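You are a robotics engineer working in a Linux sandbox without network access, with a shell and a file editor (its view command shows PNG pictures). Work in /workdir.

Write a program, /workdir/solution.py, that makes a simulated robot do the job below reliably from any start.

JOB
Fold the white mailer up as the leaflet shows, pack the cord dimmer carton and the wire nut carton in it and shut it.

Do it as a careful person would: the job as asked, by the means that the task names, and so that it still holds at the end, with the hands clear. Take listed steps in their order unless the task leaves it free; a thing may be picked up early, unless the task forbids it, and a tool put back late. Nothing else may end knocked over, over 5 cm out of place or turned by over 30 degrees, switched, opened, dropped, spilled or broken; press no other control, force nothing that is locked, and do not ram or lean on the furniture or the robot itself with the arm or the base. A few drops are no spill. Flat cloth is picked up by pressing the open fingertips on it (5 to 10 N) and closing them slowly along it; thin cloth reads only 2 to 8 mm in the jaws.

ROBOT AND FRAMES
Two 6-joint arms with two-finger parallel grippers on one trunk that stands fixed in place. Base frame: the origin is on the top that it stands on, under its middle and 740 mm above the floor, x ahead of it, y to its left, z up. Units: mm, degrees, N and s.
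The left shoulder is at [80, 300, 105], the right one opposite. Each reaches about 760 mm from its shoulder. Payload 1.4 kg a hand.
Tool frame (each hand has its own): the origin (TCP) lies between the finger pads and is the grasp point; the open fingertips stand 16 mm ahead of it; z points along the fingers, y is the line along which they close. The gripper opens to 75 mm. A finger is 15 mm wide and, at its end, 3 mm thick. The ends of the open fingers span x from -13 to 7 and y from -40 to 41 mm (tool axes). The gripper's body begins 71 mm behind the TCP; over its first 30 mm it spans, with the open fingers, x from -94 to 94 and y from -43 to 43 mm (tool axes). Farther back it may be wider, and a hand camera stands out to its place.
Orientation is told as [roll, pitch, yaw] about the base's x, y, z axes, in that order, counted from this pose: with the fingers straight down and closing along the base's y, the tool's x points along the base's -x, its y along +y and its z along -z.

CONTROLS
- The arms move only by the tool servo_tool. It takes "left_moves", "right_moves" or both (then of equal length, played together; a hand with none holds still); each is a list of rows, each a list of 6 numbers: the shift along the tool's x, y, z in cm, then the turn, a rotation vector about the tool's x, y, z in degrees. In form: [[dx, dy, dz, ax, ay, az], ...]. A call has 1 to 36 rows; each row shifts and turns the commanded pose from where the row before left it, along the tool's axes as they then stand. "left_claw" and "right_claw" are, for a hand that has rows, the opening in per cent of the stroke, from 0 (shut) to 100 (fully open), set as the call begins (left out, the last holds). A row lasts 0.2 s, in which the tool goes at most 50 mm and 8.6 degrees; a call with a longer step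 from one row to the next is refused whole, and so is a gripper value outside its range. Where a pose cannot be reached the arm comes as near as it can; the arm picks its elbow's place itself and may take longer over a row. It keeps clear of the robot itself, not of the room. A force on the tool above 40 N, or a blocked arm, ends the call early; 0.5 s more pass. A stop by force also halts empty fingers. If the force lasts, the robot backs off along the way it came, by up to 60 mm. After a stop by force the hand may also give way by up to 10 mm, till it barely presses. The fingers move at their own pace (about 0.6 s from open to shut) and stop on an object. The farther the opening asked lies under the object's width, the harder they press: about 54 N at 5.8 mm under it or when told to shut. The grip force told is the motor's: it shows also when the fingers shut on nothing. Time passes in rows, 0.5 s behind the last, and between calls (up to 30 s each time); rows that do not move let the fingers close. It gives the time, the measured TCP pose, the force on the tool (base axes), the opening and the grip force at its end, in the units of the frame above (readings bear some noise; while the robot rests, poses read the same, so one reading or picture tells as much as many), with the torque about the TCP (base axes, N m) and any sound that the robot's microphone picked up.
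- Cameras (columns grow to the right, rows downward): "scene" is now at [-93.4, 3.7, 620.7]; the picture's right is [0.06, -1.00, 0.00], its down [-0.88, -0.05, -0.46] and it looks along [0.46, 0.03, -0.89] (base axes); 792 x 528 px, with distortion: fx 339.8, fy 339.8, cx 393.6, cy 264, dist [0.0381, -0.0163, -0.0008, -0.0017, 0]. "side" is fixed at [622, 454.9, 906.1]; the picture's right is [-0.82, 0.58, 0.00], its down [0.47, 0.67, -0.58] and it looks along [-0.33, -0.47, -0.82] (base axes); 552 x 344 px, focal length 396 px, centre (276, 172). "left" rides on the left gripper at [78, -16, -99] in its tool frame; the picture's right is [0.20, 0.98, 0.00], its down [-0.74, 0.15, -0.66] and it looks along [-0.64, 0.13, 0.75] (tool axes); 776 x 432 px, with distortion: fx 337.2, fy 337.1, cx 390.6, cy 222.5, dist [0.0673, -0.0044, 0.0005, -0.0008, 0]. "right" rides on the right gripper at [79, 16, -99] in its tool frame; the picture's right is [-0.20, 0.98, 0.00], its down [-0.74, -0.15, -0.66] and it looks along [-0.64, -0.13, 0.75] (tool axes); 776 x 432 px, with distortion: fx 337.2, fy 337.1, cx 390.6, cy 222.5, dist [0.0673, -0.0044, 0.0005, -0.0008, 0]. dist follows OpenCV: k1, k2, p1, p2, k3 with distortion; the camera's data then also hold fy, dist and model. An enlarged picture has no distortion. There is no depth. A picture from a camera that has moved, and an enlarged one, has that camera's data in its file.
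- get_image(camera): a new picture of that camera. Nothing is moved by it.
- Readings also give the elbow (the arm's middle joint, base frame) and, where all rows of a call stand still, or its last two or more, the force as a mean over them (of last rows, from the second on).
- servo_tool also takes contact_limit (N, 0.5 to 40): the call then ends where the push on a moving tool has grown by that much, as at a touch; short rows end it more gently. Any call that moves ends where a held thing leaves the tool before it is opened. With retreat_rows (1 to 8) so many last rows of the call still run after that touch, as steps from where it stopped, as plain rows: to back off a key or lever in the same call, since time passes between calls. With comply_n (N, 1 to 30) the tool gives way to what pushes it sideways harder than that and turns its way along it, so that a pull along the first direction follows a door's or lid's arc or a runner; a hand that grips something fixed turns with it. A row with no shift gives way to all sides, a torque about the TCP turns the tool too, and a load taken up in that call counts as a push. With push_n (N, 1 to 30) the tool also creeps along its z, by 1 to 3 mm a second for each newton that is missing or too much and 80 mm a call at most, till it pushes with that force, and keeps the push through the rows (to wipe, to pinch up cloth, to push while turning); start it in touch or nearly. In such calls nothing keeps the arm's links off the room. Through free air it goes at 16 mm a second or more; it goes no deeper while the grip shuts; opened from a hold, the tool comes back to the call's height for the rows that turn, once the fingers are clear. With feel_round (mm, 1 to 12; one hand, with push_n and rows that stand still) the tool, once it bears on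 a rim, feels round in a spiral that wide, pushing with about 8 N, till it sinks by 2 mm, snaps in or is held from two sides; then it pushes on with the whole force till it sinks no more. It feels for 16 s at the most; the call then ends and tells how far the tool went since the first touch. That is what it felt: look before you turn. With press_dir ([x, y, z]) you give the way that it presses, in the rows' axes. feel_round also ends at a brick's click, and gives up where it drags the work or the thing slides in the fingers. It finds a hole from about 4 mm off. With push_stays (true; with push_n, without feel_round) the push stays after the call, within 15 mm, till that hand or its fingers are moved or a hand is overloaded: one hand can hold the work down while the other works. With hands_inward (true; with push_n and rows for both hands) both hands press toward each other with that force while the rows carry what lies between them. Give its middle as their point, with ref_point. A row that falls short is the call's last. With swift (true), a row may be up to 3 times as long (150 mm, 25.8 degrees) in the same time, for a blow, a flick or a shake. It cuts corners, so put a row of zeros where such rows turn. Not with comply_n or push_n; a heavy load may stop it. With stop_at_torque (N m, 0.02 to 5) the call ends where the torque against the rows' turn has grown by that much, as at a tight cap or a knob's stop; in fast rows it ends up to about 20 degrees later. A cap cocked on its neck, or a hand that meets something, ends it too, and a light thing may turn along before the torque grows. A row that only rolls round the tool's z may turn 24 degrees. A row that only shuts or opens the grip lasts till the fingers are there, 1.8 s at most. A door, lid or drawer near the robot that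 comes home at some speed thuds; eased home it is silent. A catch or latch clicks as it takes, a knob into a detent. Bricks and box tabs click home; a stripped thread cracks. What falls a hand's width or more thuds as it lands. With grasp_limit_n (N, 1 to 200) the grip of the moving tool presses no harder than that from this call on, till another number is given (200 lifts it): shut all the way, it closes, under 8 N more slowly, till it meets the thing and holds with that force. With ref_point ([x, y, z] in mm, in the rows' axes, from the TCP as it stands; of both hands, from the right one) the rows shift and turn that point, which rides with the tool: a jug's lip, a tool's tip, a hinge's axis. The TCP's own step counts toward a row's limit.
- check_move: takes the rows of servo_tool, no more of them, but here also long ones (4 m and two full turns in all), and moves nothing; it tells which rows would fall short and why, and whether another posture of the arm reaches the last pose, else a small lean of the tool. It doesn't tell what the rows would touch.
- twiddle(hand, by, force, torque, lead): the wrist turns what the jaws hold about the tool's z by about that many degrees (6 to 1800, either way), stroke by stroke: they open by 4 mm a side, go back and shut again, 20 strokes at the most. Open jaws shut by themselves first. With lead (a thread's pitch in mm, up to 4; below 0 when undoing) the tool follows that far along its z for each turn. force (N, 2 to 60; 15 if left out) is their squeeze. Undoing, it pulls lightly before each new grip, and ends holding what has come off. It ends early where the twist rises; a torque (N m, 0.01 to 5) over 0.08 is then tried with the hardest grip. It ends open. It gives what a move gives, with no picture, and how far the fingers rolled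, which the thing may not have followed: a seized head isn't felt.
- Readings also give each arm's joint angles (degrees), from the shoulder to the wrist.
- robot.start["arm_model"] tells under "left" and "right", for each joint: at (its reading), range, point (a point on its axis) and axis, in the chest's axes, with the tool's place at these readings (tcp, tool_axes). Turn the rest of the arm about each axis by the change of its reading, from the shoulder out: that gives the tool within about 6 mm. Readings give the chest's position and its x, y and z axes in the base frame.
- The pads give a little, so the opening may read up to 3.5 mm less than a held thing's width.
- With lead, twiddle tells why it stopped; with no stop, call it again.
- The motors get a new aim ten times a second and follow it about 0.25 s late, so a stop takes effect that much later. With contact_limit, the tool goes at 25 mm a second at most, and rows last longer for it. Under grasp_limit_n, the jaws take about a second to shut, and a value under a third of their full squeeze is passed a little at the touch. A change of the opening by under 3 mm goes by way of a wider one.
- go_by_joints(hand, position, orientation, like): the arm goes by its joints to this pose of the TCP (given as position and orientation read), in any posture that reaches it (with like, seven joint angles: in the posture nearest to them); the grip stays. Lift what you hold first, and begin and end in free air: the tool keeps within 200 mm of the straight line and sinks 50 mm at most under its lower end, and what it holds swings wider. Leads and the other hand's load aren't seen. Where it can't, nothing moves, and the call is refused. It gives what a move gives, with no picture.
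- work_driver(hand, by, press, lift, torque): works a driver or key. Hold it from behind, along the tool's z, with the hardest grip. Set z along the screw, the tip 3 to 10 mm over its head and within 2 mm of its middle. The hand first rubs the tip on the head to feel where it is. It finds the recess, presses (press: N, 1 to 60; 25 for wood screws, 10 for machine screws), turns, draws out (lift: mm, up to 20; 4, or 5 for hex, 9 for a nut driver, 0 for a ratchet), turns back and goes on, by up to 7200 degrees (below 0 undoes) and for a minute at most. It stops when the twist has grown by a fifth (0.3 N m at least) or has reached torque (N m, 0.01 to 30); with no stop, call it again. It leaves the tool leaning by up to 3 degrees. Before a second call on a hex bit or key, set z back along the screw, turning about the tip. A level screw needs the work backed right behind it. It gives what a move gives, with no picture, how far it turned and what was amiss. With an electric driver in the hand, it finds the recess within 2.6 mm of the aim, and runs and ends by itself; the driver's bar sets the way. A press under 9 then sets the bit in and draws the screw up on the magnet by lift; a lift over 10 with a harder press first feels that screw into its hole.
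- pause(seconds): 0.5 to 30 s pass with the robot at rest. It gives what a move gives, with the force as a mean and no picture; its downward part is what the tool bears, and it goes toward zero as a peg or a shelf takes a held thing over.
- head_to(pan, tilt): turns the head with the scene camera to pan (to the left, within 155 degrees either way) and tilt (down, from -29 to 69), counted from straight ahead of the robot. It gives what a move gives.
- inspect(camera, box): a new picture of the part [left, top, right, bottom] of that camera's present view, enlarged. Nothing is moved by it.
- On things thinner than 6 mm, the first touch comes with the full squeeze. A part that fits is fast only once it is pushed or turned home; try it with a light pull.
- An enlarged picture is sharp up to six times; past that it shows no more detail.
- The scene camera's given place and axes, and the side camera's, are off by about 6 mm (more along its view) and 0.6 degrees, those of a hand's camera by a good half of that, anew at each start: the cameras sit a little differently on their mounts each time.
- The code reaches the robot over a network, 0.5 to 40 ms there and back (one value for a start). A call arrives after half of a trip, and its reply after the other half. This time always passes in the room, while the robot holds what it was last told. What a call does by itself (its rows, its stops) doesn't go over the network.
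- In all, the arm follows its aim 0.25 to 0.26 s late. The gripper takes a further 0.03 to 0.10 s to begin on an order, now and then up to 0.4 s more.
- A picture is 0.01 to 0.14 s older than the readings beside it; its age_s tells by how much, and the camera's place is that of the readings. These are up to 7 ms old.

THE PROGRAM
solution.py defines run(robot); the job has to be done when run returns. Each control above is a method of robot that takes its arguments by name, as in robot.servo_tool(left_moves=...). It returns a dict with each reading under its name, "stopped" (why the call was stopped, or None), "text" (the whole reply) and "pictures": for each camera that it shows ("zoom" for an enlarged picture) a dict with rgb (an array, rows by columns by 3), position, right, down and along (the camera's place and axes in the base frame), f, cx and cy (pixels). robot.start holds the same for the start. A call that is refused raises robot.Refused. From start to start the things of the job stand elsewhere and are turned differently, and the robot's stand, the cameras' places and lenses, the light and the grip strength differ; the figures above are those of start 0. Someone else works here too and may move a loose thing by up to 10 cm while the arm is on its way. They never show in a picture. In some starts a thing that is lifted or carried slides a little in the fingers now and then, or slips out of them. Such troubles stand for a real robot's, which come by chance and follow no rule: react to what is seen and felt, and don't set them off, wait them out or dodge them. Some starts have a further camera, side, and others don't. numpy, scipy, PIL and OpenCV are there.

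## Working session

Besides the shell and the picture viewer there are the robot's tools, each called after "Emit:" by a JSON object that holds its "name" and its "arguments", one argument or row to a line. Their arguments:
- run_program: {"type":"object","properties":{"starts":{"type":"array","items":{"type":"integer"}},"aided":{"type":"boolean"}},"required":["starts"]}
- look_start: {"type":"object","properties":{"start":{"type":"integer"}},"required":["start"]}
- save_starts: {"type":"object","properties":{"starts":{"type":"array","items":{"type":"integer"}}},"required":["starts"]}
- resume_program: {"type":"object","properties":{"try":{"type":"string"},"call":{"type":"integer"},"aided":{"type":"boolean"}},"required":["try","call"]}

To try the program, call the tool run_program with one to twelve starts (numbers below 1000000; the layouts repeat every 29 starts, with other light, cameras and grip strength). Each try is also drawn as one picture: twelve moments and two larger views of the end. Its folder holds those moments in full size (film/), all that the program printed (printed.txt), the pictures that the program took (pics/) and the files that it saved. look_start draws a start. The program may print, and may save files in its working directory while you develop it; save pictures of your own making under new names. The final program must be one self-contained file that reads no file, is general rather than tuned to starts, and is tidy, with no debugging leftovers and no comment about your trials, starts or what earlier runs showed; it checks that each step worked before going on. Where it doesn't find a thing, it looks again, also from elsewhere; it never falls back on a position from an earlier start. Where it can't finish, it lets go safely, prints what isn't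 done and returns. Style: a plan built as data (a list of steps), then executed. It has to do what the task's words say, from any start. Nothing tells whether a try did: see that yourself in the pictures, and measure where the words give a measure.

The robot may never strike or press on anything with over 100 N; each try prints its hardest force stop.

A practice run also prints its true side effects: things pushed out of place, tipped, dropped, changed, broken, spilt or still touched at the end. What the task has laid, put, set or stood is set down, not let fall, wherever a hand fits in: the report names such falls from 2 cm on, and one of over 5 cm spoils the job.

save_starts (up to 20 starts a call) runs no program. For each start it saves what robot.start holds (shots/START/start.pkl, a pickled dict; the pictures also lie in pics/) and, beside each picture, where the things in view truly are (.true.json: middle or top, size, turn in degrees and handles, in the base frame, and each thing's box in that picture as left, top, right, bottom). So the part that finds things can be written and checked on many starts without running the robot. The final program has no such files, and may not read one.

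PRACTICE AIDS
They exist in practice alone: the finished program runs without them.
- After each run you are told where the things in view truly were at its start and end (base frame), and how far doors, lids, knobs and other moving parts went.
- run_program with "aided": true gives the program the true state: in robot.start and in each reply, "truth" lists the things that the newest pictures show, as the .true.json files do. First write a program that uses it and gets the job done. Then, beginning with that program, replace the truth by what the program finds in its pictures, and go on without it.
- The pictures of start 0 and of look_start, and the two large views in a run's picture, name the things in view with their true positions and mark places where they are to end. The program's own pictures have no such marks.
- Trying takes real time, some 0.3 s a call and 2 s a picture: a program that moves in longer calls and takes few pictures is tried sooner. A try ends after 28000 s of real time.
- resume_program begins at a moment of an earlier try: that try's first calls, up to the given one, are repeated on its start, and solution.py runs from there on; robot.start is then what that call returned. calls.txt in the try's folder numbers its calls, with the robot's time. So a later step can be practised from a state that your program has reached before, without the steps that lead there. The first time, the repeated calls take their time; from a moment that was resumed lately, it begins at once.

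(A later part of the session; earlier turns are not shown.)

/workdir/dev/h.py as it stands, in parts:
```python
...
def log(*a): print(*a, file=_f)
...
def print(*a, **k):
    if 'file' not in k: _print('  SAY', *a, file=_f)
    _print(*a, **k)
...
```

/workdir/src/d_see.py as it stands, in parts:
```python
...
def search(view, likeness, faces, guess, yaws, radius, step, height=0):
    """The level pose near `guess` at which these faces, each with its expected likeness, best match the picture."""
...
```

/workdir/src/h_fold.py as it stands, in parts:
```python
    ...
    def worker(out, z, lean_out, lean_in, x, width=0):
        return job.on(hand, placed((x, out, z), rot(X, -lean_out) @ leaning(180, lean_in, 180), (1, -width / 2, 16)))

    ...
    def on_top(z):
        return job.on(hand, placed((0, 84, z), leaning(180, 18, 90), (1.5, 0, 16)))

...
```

```bash
cd /workdir; cat > dev/sides.py <<'EOF'
import re,glob,sys
for f in sorted(sum([glob.glob('/workdir/runs/%s*/log.txt'%r) for r in sys.argv[1:]],[])):
    A={}; on=None; out=''; click=False
    for l in open(f):
        m=re.match(r'STEP \d+ roll the (\w+)',l)
        if l.startswith('STEP') or 'SAY' in l:
            if out: print(out)
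            out=''; on=m and m[1][:2]
            if on: out='%s %s'%(f[14:-8],on)
        if not on: continue
        if 'click' in l: click=True
        if 'LOOK' in l or 'M(' not in l: continue
        A.update({k:int(v) for k,v in re.findall(r' (\w+)=(-?\d+)',l)})
        w=re.search(r' F(\d+) w([\d.]+)',l); tag=None
        for key,t in (('worker(80, 21','SQ'),('hand, 0, 8','EASE'),('worker(80, 10','SL'),('worker(80, 14','OP'),('on_top(100), w','BK'),('on_top(69)','PR')):
            if key in l: tag=t
        if tag=='SQ': out+=' fr%d ba%d lag%s'%(A['fr'],A['ba'],re.search(r'lag(\[.*?\])',l)[1].replace('  ',' '))
        if tag: out+=' |%s%s %s%s'%('*' if click else '',tag,'%d/%d'%(A.get(on+'to',0),A.get(on+'in',0)) if tag!='EASE' else '',' w%s'%w[2]+(' F'+w[1] if tag=='SL' else '') if tag in('SQ','EASE','SL') else ''); click=False
    if out: print(out)
EOF
python3 dev/sides.py 071 072
```

```text
071_start35 le fr84 ba87 lag[-4 0 3] |SQ 68/112 w8.4 |EASE  w9.0 |*SL 83/98 w9.4 F13 |OP 83/98 |BK 83/98 |PR 92/87
071_start35 ri fr85 ba91 lag[-2 -2 2] |SQ 67/113 w8.4 |EASE  w9.0 |*SL 82/98 w9.3 F13 |OP 82/98 |BK 82/98 |PR 91/88
071_start36 le fr84 ba86 lag[-1 -1 3] |SQ 70/111 w8.6 |EASE  w8.6 |SL 70/111 w8.6 F28 |OP 70/111 |BK 70/111 |PR 70/108
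071_start36 ri fr85 ba91 lag[-2 -1 2] |SQ 68/112 w8.4 |EASE  w8.9 |*SL 82/98 w9.5 F7 |OP 82/98 |BK 82/98 |PR 91/88
071_start38 le fr85 ba91 lag[-3 1 4] |SQ 70/110 w8.5 |EASE  w9.0 |*SL 81/99 w9.5 F6 |OP 81/99 |BK 81/99 |PR 90/89
071_start38 ri fr86 ba89 lag[-1 0 3] |SQ 70/110 w8.5 |EASE  w9.0 |*SL 82/99 w9.2 F9 |OP 82/99 |BK 82/99 |PR 91/88
071_start41 le fr86 ba85 lag[-3 1 2] |SQ 69/111 w8.4 |EASE  w8.9 |*SL 82/98 w9.2 F12 |OP 82/98 |BK 82/98 |PR 91/88
071_start41 ri fr86 ba91 lag[-4 -2 2] |SQ 69/112 w8.4 |EASE  w8.9 |*SL 82/98 w9.2 F13 |OP 82/98 |BK 82/98 |PR 92/88
071_start46 le fr84 ba86 lag[-1 -1 3] |SQ 70/110 w8.6 |EASE  w9.0 |*SL 82/99 w9.4 F14 |OP 82/99 |BK 82/99 |PR 91/88
071_start46 ri fr85 ba91 lag[-3 -2 2] |SQ 68/112 w8.6 |EASE  w9.0 |*SL 82/98 w9.4 F14 |OP 82/98 |BK 82/98 |PR 92/88
071_start48 le fr86 ba84 lag[-2 -1 0] |SQ 69/111 w8.4 |EASE  w9.0 |SL 76/104 w9.3 F14 |OP 76/104 |BK 76/104 |*PR 92/87
071_start48 ri fr85 ba91 lag[-4 1 3] |SQ 67/113 w8.4 |EASE  w9.0 |*SL 82/98 w9.3 F7 |OP 82/98 |BK 82/98 |PR 91/88
071_start49 le fr84 ba91 lag[-2 1 2] |SQ 67/113 w8.4 |EASE  w8.9 |*SL 81/100 w9.3 F7 |OP 81/100 |BK 81/100 |PR 91/89
071_start49 ri fr85 ba91 lag[-4 -2 3] |SQ 67/113 w8.4 |EASE  w8.9 |*SL 81/99 w9.5 F7 |OP 81/99 |BK 81/99 |PR 91/88
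071_start56 le fr85 ba86 lag[-3 1 2] |SQ 69/111 w8.6 |EASE  w9.1 |*SL 82/99 w9.4 F11 |OP 82/99 |BK 82/99 |PR 92/88
071_start56 ri fr86 ba91 lag[-3 -2 3] |SQ 68/112 w8.6 |EASE  w9.1 |*SL 81/100 w9.4 F11 |OP 81/100 |BK 81/100 |PR 91/88
071_start57 le fr85 ba91 lag[-2 3 2] |SQ 71/110 w8.5 |EASE  w9.2 |*SL 82/98 w9.4 F17 |OP 82/98 |BK 82/98 |PR 91/89
071_start57 ri fr86 ba91 lag[-2 -3 4] |SQ 70/110 w8.5 |EASE  w9.2 |*SL 83/97 w9.3 F14 |OP 83/97 |BK 83/97 |PR 91/88
072_start58 le fr83 ba91 lag[-3 2 -2] |SQ 69/112 w8.4 |EASE  w9.0 |SL 79/101 w9.3 F13 |OP 79/101 |BK 79/101 |*PR 91/89
072_start58 ri fr84 ba91 lag[-4 -2 3] |SQ 66/114 w8.4 |EASE  w9.0 |*SL 81/100 w9.3 F14 |OP 81/100 |BK 81/100 |PR 90/90
072_start60 le fr82 ba91 lag[-3 2 1] |SQ 70/110 w8.5 |EASE  w9.2 |SL 79/102 w9.4 F13 |OP 79/102 |BK 79/102 |*PR 89/90
072_start60 ri fr84 ba91 lag[-2 -2 1] |SQ 67/113 w8.3 |EASE  w9.0 |SL 78/102 w9.4 F13 |OP 78/102 |BK 78/102 |*PR 91/89
072_start62 le fr82 ba90 lag[-2 1 3] |SQ 67/113 w8.5 |EASE  w9.0 |*SL 80/100 w9.4 F17 |OP 80/100 |BK 80/100 |PR 88/91
072_start62 ri fr83 ba90 lag[-2 -2 3] |SQ 68/112 w8.5 |EASE  w9.2 |*SL 80/100 w9.5 F17 |OP 80/100 |BK 80/100 |PR 90/90
072_start63 le fr83 ba91 lag[-4 2 3] |SQ 67/113 w8.5 |EASE  w9.0 |*SL 80/100 w9.2 F12 |OP 80/100 |BK 80/100 |PR 89/91
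072_start63 ri fr84 ba91 lag[-3 -2 0] |SQ 69/111 w9.0 |EASE  w8.5 |*SL 80/100 w9.2 F13 |OP 80/100 |BK 80/100 |PR 91/89
072_start66 le fr83 ba91 lag[-2 2 2] |SQ 69/111 w8.5 |EASE  w9.0 |SL 79/101 w9.3 F11 |OP 79/101 |BK 79/101 |*PR 90/90
072_start66 ri fr84 ba91 lag[-2 -1 1] |SQ 70/111 w8.4 |EASE  w9.0 |*SL 80/100 w9.3 F12 |OP 80/100 |BK 80/100 |PR 92/88
072_start68 le fr82 ba91 lag[-2 1 0] |SQ 69/111 w8.5 |EASE  w9.0 |SL 77/103 w9.2 F11 |OP 77/103 |BK 77/103 |*PR 89/90
072_start68 ri fr84 ba90 lag[-1 0 2] |SQ 68/112 w8.5 |EASE  w9.0 |*SL 80/100 w9.2 F12 |OP 80/100 |BK 80/100 |PR 91/88
072_start69 le fr82 ba90 lag[-1 1 1] |SQ 68/112 w8.4 |EASE  w9.1 |SL 79/102 w9.2 F12 |OP 79/102 |BK 79/102 |*PR 89/90
072_start69 ri fr84 ba91 lag[-2 -2 2] |SQ 69/111 w8.5 |EASE  w9.1 |SL 75/105 w9.2 F10 |OP 75/105 |BK 75/105 |*PR 90/89
072_start71 le fr82 ba91 lag[-1 1 4] |SQ 68/112 w8.4 |EASE  w9.0 |SL 78/103 w9.3 F12 |OP 78/103 |BK 78/103 |*PR 87/92
072_start71 ri fr83 ba91 lag[-3 -2 2] |SQ 70/110 w8.7 |EASE  w9.0 |*SL 81/99 w9.3 F11 |OP 81/99 |BK 81/99 |PR 90/89
072_start72 le fr82 ba91 lag[-1 0 2] |SQ 68/112 w8.3 |EASE  w9.0 |SL 72/109 w9.3 F12 |OP 68/101 |BK 46/63 |PR 46/75
072_start73 le fr82 ba91 lag[-3 2 3] |SQ 69/111 w8.6 |EASE  w9.2 |*SL 81/100 w9.2 F13 |OP 81/100 |BK 81/100 |PR 88/91
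072_start73 ri fr84 ba91 lag[-3 -2 3] |SQ 69/111 w8.6 |EASE  w9.2 |*SL 80/100 w9.2 F14 |OP 80/100 |BK 80/100 |PR 90/89
072_start76 le fr83 ba91 lag[-2 2 2] |SQ 68/112 w8.6 |EASE  w8.6 |*SL 81/100 w9.2 F14 |OP 81/100 |BK 81/100 |PR 90/89
072_start76 ri fr84 ba90 lag[-3 -2 3] |SQ 69/111 w8.6 |EASE  w8.6 |SL 69/111 w8.6 F26 |OP 69/107 |BK 49/62 |PR 45/74
```

```bash
cd /workdir; for r in 071_start35 071_start41 071_start57 072_start60 072_start72 072_start69; do echo -n "$r: "; awk '/STEP 10/,/STEP 17/' runs/$r/log.txt | grep -oE "^STEP [0-9]+| fr=[0-9]+( |$)" | tr -d '\n' | sed 's/STEP/ |/g; s/fr=//g'; echo; done; awk '/STEP 12/,/STEP 13/' runs/072_start72/log.txt | cut -c1-200;  awk '/STEP 12/,/STEP 13/' runs/071_start57/log.txt | cut -c1-200 | sed -n 5,11p
```

```text
071_start35:  | 10 71  136 140  144  152  90  | 11 90  | 12 90  86  | 13 85  | 14 85  | 15 84  | 16 85  | 17
071_start41:  | 10 70  136 140  144  153  91  | 11 91  | 12 91  88  | 13 86  | 14 86  | 15 86  | 16 86  | 17
071_start57:  | 10 69  136 141  144  153  91  | 11 91  | 12 91  87  | 13 85  | 14 85  | 15 85  | 16 86  | 17
072_start60:  | 10 70  135 140  143  150  89  | 11 89  | 12 89  86  | 13 84  | 14 84  | 15 82  | 16 84  | 17
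072_start72:  | 10 70  136 140  144  152  90  | 11 90  | 12 90  85  | 13 83  | 14 83  | 15 82  84  91  88  91 
072_start69:  | 10 69  135 140 143 151 90 | 11 90  | 12 90  85 | 13 84  | 14 84  | 15 82  | 16 84  | 17
STEP 12 fold the left front ear in t=366.9
 372.3 job.reach({other: backed(hold, 70), ha l [  68 -126   93] lag[-1 -3 -1] F1 w47.7 r [  2 204  68] lag[ 2  0 -1] F1 w66.2 M(289 -3 2 -181 t0) rifrea=-20 fr=90 lefrea=-20 ba=68 lebaea=86
 374.3 job.go(other, backed(hold, 10), hold)  r [  1 180   6] lag[1 0 3] F14 w66.2 M(289 -3 2 -181 t0) 
 375.0 job.go(other, job.arm[other].loaded(ho r [  4 183   2] lag[-8 -8  7] F23 w66.2 M(289 -3 2 -181 t0) 
 376.1 job.go(hand, at(first), at(max(first,  l [  47 -120   35] lag[-1 -2 -1] F1 w47.7 M(289 -3 2 -181 t0) 
 377.2 job.play({hand: [at(max(first, 18))] * l [  44 -120   35] lag[-1 -3 -1] F2 w1.9 M(288 -3 2 -181 t0) fr=85 lefrea=18
 381.2 job.play({hand: [at(a) for a in np.lin l [ 36 -55  36] lag[-2  2  0] F1 w1.9 M(288 -3 3 -181 t1) riou=-3 lefrea=148
 389.7 job.wait(8)                            M(288 -3 3 -181 t1) 
 391.4 job.go(hand, *[at(a) for a in np.linsp l [ 22 -70  37] lag[-3  1 -1] F3 w1.9 M(288 -3 2 -181 t0) lefrea=115
 392.5 release(job, hand, 26)                 l [ 23 -71  38] lag[-1  0  0] F1 w25.9 M(288 -3 2 -181 t0) lefrea=100
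 393.5 release(job, hand, 26)                 l [ 24 -70  99] lag[ 2 -3  1] F1 w25.9 M(288 -3 2 -181 t0) lefrea=88
 394.8 job.go(other, hold, backed(hold, 70))  r [  1 204  68] lag[ 1  0 -1] F1 w66.2 M(288 -3 2 -181 t0) 
 396.8 job.park()                             l [  21 -301  151] lag[ 0 -2  1] F2 w25.9 r [ 14 299 150] lag[ 1 -1  0] F1 w66.2 M(288 -3 2 -181 t0) 
  LOOK cpu1.4 box(286.6 0.4 179.4) err(-0.1 0.2 -0.3) 
STEP 13 fold the right back ear in t=396.8
 397.2 job.go(hand, at(first))                l [  68 -117   35] lag[ 0 -2  1] F1 w47.5 M(296 -4 2 -181 t0) 
 399.5 job.play({hand: [at(a) for a in np.lin l [  50 -120   35] lag[ 6 -3 -1] F3 w1.9 M(287 -4 2 -179 t0) fr=87 lefrea=21
 403.5 job.play({hand: [at(a) for a in np.lin l [ 41 -52  36] lag[3 5 0] F2 w1.9 M(289 -4 4 -179 t1) riou=-4 lefrea=150
 412.0 job.wait(8)                            M(290 -4 3 -179 t1) 
 413.8 job.go(hand, *[at(a) for a in np.linsp l [ 25 -69  37] lag[ 1  2 -1] F4 w1.9 M(290 -4 3 -179 t1) lefrea=116
 414.9 release(job, hand, 26)                 l [ 24 -71  37] lag[ 0  0 -1] F1 w25.9 M(290 -4 2 -179 t0) lefrea=98
 416.1 release(job, hand, 26)                 l [ 22 -68  98] lag[-1  0  0] F1 w25.9 M(290 -4 2 -179 t0) lefrea=89
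```

```bash
cd /workdir; grep -E " 52[0-6]\.[0-9] s" runs/072_start76/calls.txt; grep "STEP 16" runs/072_start76/log.txt;  awk '/STEP 5/,0' runs/072_start74/log.txt | grep -v -E "job.travel\(\{hand: T|ANCHOR" | cut -c1-230 | awk 'NR<=4 || NR>=12' | head -75
```

```text
276 520.8 s servo_tool
277 521.7 s servo_tool
278 523.0 s servo_tool
279 523.9 s servo_tool
280 525.2 s servo_tool
281 526.4 s servo_tool
STEP 16 roll the right side wall in t=497.3
STEP 5 draw the blank between the hands t=97.5
  LOOK cpu0.9 box(265.5 172.0 14.8) err(0.0 0.0 0.0) 
 102.3 job.reach({h: raised(job.box @ T, 50)  l [  2 119  52] lag[ 2  1 -1] F1 w29.4 r [ -84 -110   54] lag[ 1 -2  1] F3 w30.1 M(266 175 2 15 t0) 
 104.0 job.go_both({h: raised(job.box @ T, 8) l [  1 119  11] lag[1 1 0] F1 w29.4 r [ -84 -108   13] lag[1 0 2] F1 w30.1 M(266 175 2 15 t0) 
 112.4 self.go(hand, T, width=max(self.width( r [ -85 -192    4] lag[-1 -1  0] F2 w38.1 M(268 113 2 18 t0) 
 113.9 self.go(hand, next((way for way in way r [ -85 -196   73] lag[-1 -1 -1] F2 w38.1 M(268 113 2 18 t0) 
 117.5 self.park()                            l [ 37 123 149] lag[ 0  0 -1] F1 w36.2 r [-118 -457  154] lag[-2  1  4] F1 w38.1 M(268 113 2 18 t0) 
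  SAY draw the blank between the hands: stopped in row 6 (left hand): the force on the tool passed its limit at 40 N (the readings are from after the stop); the commanded pose is now the measured one; trying again
  LOOK cpu2.0 box(267.3 109.9 17.9) err(0.0 0.0 0.0) 
  LOOK cpu1.0 box(267.3 109.9 17.9) err(0.0 -0.0 0.0) 
 124.5 job.reach({h: raised(job.box @ T, 50)  l [ -1 119  52] lag[-1  1 -1] F1 w30.1 r [ -85 -108   53] lag[0 0 0] F1 w30.1 M(268 113 2 18 t0) 
 126.2 job.go_both({h: raised(job.box @ T, 8) l [ -1 120  11] lag[-1  2  0] F1 w30.1 r [ -84 -108   13] lag[1 0 2] F1 w30.1 M(268 113 2 18 t0) 
 127.2 job.go_both({h: raised(job.box @ T, -3 l [ -2 119   4] lag[-2  1  4] F22 w30.1 r [ -85 -108    4] lag[0 0 5] F11 w30.1 M(268 113 2 18 t0) 
 128.5 job.steer({h: [raised(K @ T, -3.5) for l [-19  97   4] lag[-1 23  4] F29 w29.1 r [ -85 -139    5] lag[-1 19  6] F13 w29.8 M(266 92 2 22 t0) 
 129.9 job.steer({h: [raised(K @ T, -3.5) for l [-46  44   6] lag[-10  38   6] F23 w29.1 r [ -83 -214    3] lag[ 0 12  4] F7 w30.4 M(266 40 2 27 t0) 
 130.8 job.steer({h: [raised(K @ T, -3.5) for l [-53  23   6] lag[-14  45   7] F17 w29.1 r [ -83 -235    4] lag[-2  9  5] F9 w30.4 M(268 22 2 29 t0) 
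 131.7 job.steer({h: [raised(K @ T, -3.5) for l [-53  23   6] lag[-15  45   7] F18 w29.1 r [ -83 -234    4] lag[-2  7  4] F9 w30.4 M(268 21 2 29 t0) 
 132.4 job.steer({h: [raised(K @ T, -3.5) for l [-53  23   6] lag[-16  44   7] F19 w29.1 r [ -83 -233    4] lag[-3  6  4] F9 w30.1 M(268 21 2 29 t0) 
 133.1 job.steer({h: [raised(K @ T, -3.5) for l [-53  23   6] lag[-16  44   7] F17 w29.1 r [ -83 -233    4] lag[-4  5  5] F9 w30.1 M(268 21 2 29 t0) 
 133.9 job.go_both({h: raised(WORK @ T, -3.5) l [-53  25   5] lag[-7 18  5] F18 w29.8 r [ -83 -232    4] lag[-1  0  5] F16 w30.1 M(268 21 2 29 t0) 
 134.8 job.go_both({h: raised(WORK @ T, 50) f l [-45   9  53] lag[1 2 0] F1 w30.1 r [ -82 -232   53] lag[1 0 0] F2 w30.1 M(268 21 2 29 t0) 
 137.4 job.park(45)                           l [162 424 149] lag[ 0  0 -1] F1 w30.1 r [-287 -351  150] lag[-1  1  0] F1 w30.1 M(268 21 2 29 t0) 
  LOOK cpu0.9 box(267.1 17.7 28.2) err(0.0 -0.0 0.0) 
 141.3 job.reach({h: raised(job.box @ T, 50)  l [ -2 119  53] lag[-2  1  0] F1 w30.1 r [ -87 -108   56] lag[-2  0  3] F1 w30.1 M(268 21 2 29 t0) 
 143.0 job.go_both({h: raised(job.box @ T, 8) l [ -1 118  12] lag[-1  0  1] F1 w30.1 r [ -86 -108   12] lag[-1  0  1] F1 w30.1 M(268 21 2 29 t0) 
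 143.9 job.go_both({h: raised(job.box @ T, -3 l [ -3 118   4] lag[-3  0  4] F17 w30.1 r [ -86 -108    4] lag[-1  0  5] F16 w30.1 M(268 21 2 29 t0) 
 144.9 job.steer({h: [raised(K @ T, -3.5) for l [ -5 115   5] lag[-4 19  5] F24 w29.4 r [ -86 -113    6] lag[-7 20  6] F15 w29.4 M(268 20 2 29 t0) 
 145.6 job.steer({h: [raised(K @ T, -3.5) for l [ -7 103   5] lag[-11  26   6] F15 w29.4 r [ -83 -129    6] lag[-11  23   7] F13 w29.4 M(273 8 2 30 t0) 
 146.3 job.steer({h: [raised(K @ T, -3.5) for l [-6 99  6] lag[-16  29   6] F14 w29.4 r [ -82 -133    6] lag[-15  22   6] F15 w29.4 M(275 5 2 30 t0) 
 147.1 job.steer({h: [raised(K @ T, -3.5) for l [-3 94  5] lag[-17  24   6] F11 w29.8 r [ -80 -138    6] lag[-16  16   6] F11 w29.8 M(279 1 2 30 t0) 
 147.8 job.go_both({h: raised(WORK @ T, -3.5) l [-6 96  4] lag[-5 -1  4] F18 w30.1 r [ -82 -134    4] lag[-3 -2  5] F17 w30.1 M(279 1 2 30 t0) 
 148.7 job.go_both({h: raised(WORK @ T, 50) f l [-3 97 53] lag[-3  1  0] F1 w30.1 r [ -79 -132   53] lag[0 0 0] F2 w30.1 M(279 1 2 30 t0) 
 151.3 job.park(45)                           l [161 424 149] lag[-1  0 -1] F1 w30.1 r [-285 -351  149] lag[ 1  2 -1] F0 w30.1 M(279 1 2 30 t0) 
  LOOK cpu1.0 box(278.0 -2.2 30.1) err(0.0 0.0 0.0) 
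STEP 6 check the arms at the place of work t=151.3
  CAL {'scene': 2, 'left': 7, 'right': 7} of {'scene': 2, 'left': 7, 'right': 7} scene [  4.2  -2.5 -11.2   0.7   0.   -0.2] [ 0.8  0.4  0.1 -2.  -0.5  5.1] [-0.7  0.1  0.3  0.4 -0.5 -2.1]
 182.2 job.park(45)                           l [166 425 148] lag[ 0  0 -2] F1 w30.1 M(279 1 2 30 t0) 
  LOOK cpu1.6 box(277.9 -2.1 30.1) err(0.0 0.0 0.0) 
  CAL {'scene': 2, 'left': 14, 'right': 7} of {'scene': 2, 'left': 14, 'right': 7} scene [  4.5  -2.4 -11.1   0.7   0.   -0.2] [ 0.8  0.2 -0.1 -1.6 -0.5  5. ] [-0.7  0.1  0.3  0.4 -0.5 -2.1]
 213.4 job.park(45)                           r [-285 -350  150] lag[-1  1  0] F1 w30.1 M(279 1 2 30 t0) 
  LOOK cpu0.9 box(278.1 -2.2 30.1) err(0.0 0.0 0.0) 
  CAL {'scene': 2, 'left': 14, 'right': 14} of {'scene': 2, 'left': 14, 'right': 14} scene [  4.   -2.6 -11.1   0.7   0.   -0.2] [ 0.8  0.2 -0.1 -1.6 -0.5  5. ] [-0.7  0.1  0.2  0.8 -0.5 -2. ]
STEP 7 break the crease of the front wall t=213.4
 219.7 job.reach({'left': at(-2.5, 75, -50)}, l [82 39 51] lag[ 1 -1  0] F1 w74.9 M(279 1 2 30 t0) 
 221.3 job.go('left', at(-2.5, 75, -8))       l [80 39 10] lag[-2 -1  1] F0 w74.9 M(279 1 2 30 t0) 
 222.7 job.go('left', at(-2.5, 75, 14), mm=7) l [80 43 -1] lag[-1  3 12] F27 w74.6 M(279 1 2 30 t0) 
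 228.2 job.grip('left', 45, 13, 1)            l [80 43 -1] lag[-1  3 11] F27 w69.4 M(281 3 2 30 t0) 
 229.9 job.go('left', at(13, width, 14, x), d l [78 43  8] lag[-2  3 11] F27 w68.8 M(281 3 2 30 t0) fr=17
 235.4 job.wait(5)                            M(281 3 2 30 t0) 
 236.3 job.go('left', at(6.5, job.width('left l [79 42  5] lag[-1  2 11] F23 w69.1 M(281 3 2 30 t0) fr=10
 237.6 job.go('left', at(6.5, 75, 10, x), wid l [82 41  7] lag[-1  1  9] F21 w74.6 M(281 3 2 30 t0) fr=5
 238.7 job.go('left', at(5, 75, -2, x), at(0, l [81 41 52] lag[-2  1 -1] F1 w74.9 M(280 3 2 30 t0) 
 240.9 job.park()                             l [144 264 150] lag[ 0 -1  0] F1 w74.9 r [-156 -254  151] lag[0 0 1] F1 w30.1 M(280 3 2 30 t0) 
  LOOK cpu1.3 box(278.9 -1.3 29.8) err(-0.8 -0.8 -0.3) 
STEP 8 raise the front wall and the back wall t=240.9
 245.1 job.reach({'right': raised(hold, 50),  l [115  65  55] lag[-2  0 -1] F1 w30.4 r [-175 -110   54] lag[0 0 1] F1 w10.2 M(280 3 2 30 t0) fr=5
 246.9 job.go_both({'right': raised(hold, 7), l [115  65  20] lag[ 0  0 -1] F1 w30.4 r [-175 -111   11] lag[ 0 -1  1] F1 w10.2 M(280 3 2 30 t0) 
 248.2 job.go_both({'right': job.arm['right'] l [113  65  17] lag[-2  0  1] F4 w30.4 r [-177 -115    1] lag[-4  8  6] F27 w10.2 M(280 3 2 30 t0) 
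 249.6 job.go('left', wedge(106, -0.5), mm=5) l [104  62  16] lag[ 7 -3  1] F16 w30.4 M(280 3 2 30 t0) 
 250.9 job.go('left', wall(first), mm=6)      l [83 64 19] lag[ 5 -2 -5] F4 w30.7 M(279 3 7 31 t4) 
 252.2 pinch(job, 'left', 'front wall')       l [79 65 27] lag[ 1 -1  3] F10 w2.6 M(277 4 2 31 t0) fr=37
 253.9 job.play({'left': [raised(wall(a), -4) l [55 66 39] lag[-2  0  7] F26 w2.6 M(277 4 2 31 t0) fr=77
 255.1 job.go('right', raised(hold, 60))      r [-175 -111   62] lag[ 0 -1 -1] F1 w10.2 M(277 3 2 31 t0) 
 257.5 job.play({'left': [carrying(K, 0, 80)  l [108   2  41] lag[-10   3   1] F5 w2.6 M(307 -1 2 -2 t0) fr=74
 261.3 job.travel({'right': raised(hold, 60)} r [-95 -65  63] lag[-1 -1  0] F1 w0.0 M(307 -1 2 -2 t0) 
 262.5 job.go('right', raised(hold, 10), hold r [-93 -64   5] lag[1 0 2] F8 w0.0 M(307 -1 2 -2 t0) 
 263.6 job.go('right', job.arm['right'].loade r [-96 -67  -1] lag[22 26 24] F23 w0.0 M(307 -1 2 -2 t0) 
 268.0 job.play({'left': [swung(a, 4 + a / 60 l [-112   65  133] lag[  7 -12  10] F15 w2.6 M(230 2 48 0 t116) fr=-22 ba=116
 271.7 job.go('right', hold, backed(hold, 55) r [ -29 -293  151] lag[-2 -1  1] F1 w0.0 M(228 1 46 -1 t121) fr=-28 ba=120
 273.1 job.play({'left': [swung(a, 5, 4, -4)  l [-152   64  104] lag[  7 -14  14] F17 w2.6 M(219 1 36 -1 t139) fr=-25 riou=-4 ba=138
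 282.6 job.wait(9)                            M(219 1 36 -1 t139) 
 285.9 job.play({'left': [swung(a, 5, 1, 4) f l [ 22  59 125] lag[  1 -11   6] F8 w2.6 M(295 -7 45 -2 t57) fr=13 ba=65
 288.3 job.play({'left': [carrying(job.box @  l [58 60 42] lag[12 -7  3] F8 w2.6 M(318 -7 2 -1 t0) fr=82 ba=11
 290.0 job.play({'left': [raised(carrying(job l [39 58 38] lag[ 9 -8  9] F4 w2.6 M(318 -9 2 0 t1) fr=121 li=-3
 297.5 job.wait(7)                            M(318 -8 2 0 t1) 
```

```bash
cd /workdir; wc -l src/*.py dev/*.py
```

```text
   239 src/a_geom.py
   157 src/b_rig.py
    52 src/c_card.py
   250 src/d_see.py
    82 src/e_cal.py
   165 src/f_job.py
   189 src/g_ready.py
   256 src/h_fold.py
   152 src/i_shut.py
    64 src/j_plan.py
    23 dev/L.py
    21 dev/c1.py
    24 dev/c2.py
    27 dev/c3.py
    13 dev/c4.py
    72 dev/d.py
    42 dev/dry.py
    77 dev/dry2.py
    30 dev/e1.py
    16 dev/e2.py
    46 dev/e3.py
    30 dev/e4.py
    29 dev/e5.py
    21 dev/e6.py
    37 dev/e7.py
     5 dev/ed.py
    17 dev/f1.py
    11 dev/f2.py
    18 dev/f3.py
    64 dev/g1.py
    44 dev/g2.py
    61 dev/g3.py
    34 dev/g4.py
    54 dev/g5.py
    46 dev/g6.py
    25 dev/g7.py
    37 dev/geo.py
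   117 dev/h.py
    19 dev/hl.py
    33 dev/kin.py
    10 dev/lg.py
    13 dev/lg2.py
    63 dev/lib0.py
    19 dev/mkcal.py
    22 dev/mkcal2.py
     9 dev/ov.py
    17 dev/s10.py
    11 dev/s11.py
    20 dev/s12.py
     4 dev/s13.py
    11 dev/s14.py
     7 dev/s15.py
    15 dev/s16.py
    15 dev/s17.py
    14 dev/s18.py
    16 dev/s19.py
     8 dev/s20.py
    11 dev/s21.py
    19 dev/sides.py
   116 dev/sim.py
    14 dev/t1.py
    12 dev/t2.py
    26 dev/tc.py
    40 dev/tc2.py
    30 dev/tc3.py
    15 dev/tg.py
    19 dev/tk.py
     1 dev/truth.py
    11 dev/u1.py
     7 dev/u2.py
    27 dev/u3.py
    14 dev/u4.py
    13 dev/v1.py
     9 dev/v2.py
    21 dev/v3.py
     8 dev/v4.py
    13 dev/v5.py
    52 dev/vis0.py
    14 dev/w1.py
     9 dev/w2.py
    11 dev/w3.py
    10 dev/w4.py
    11 dev/w5.py
     9 dev/w6.py
    23 dev/x.py
    35 dev/y.py
  3573 total
```

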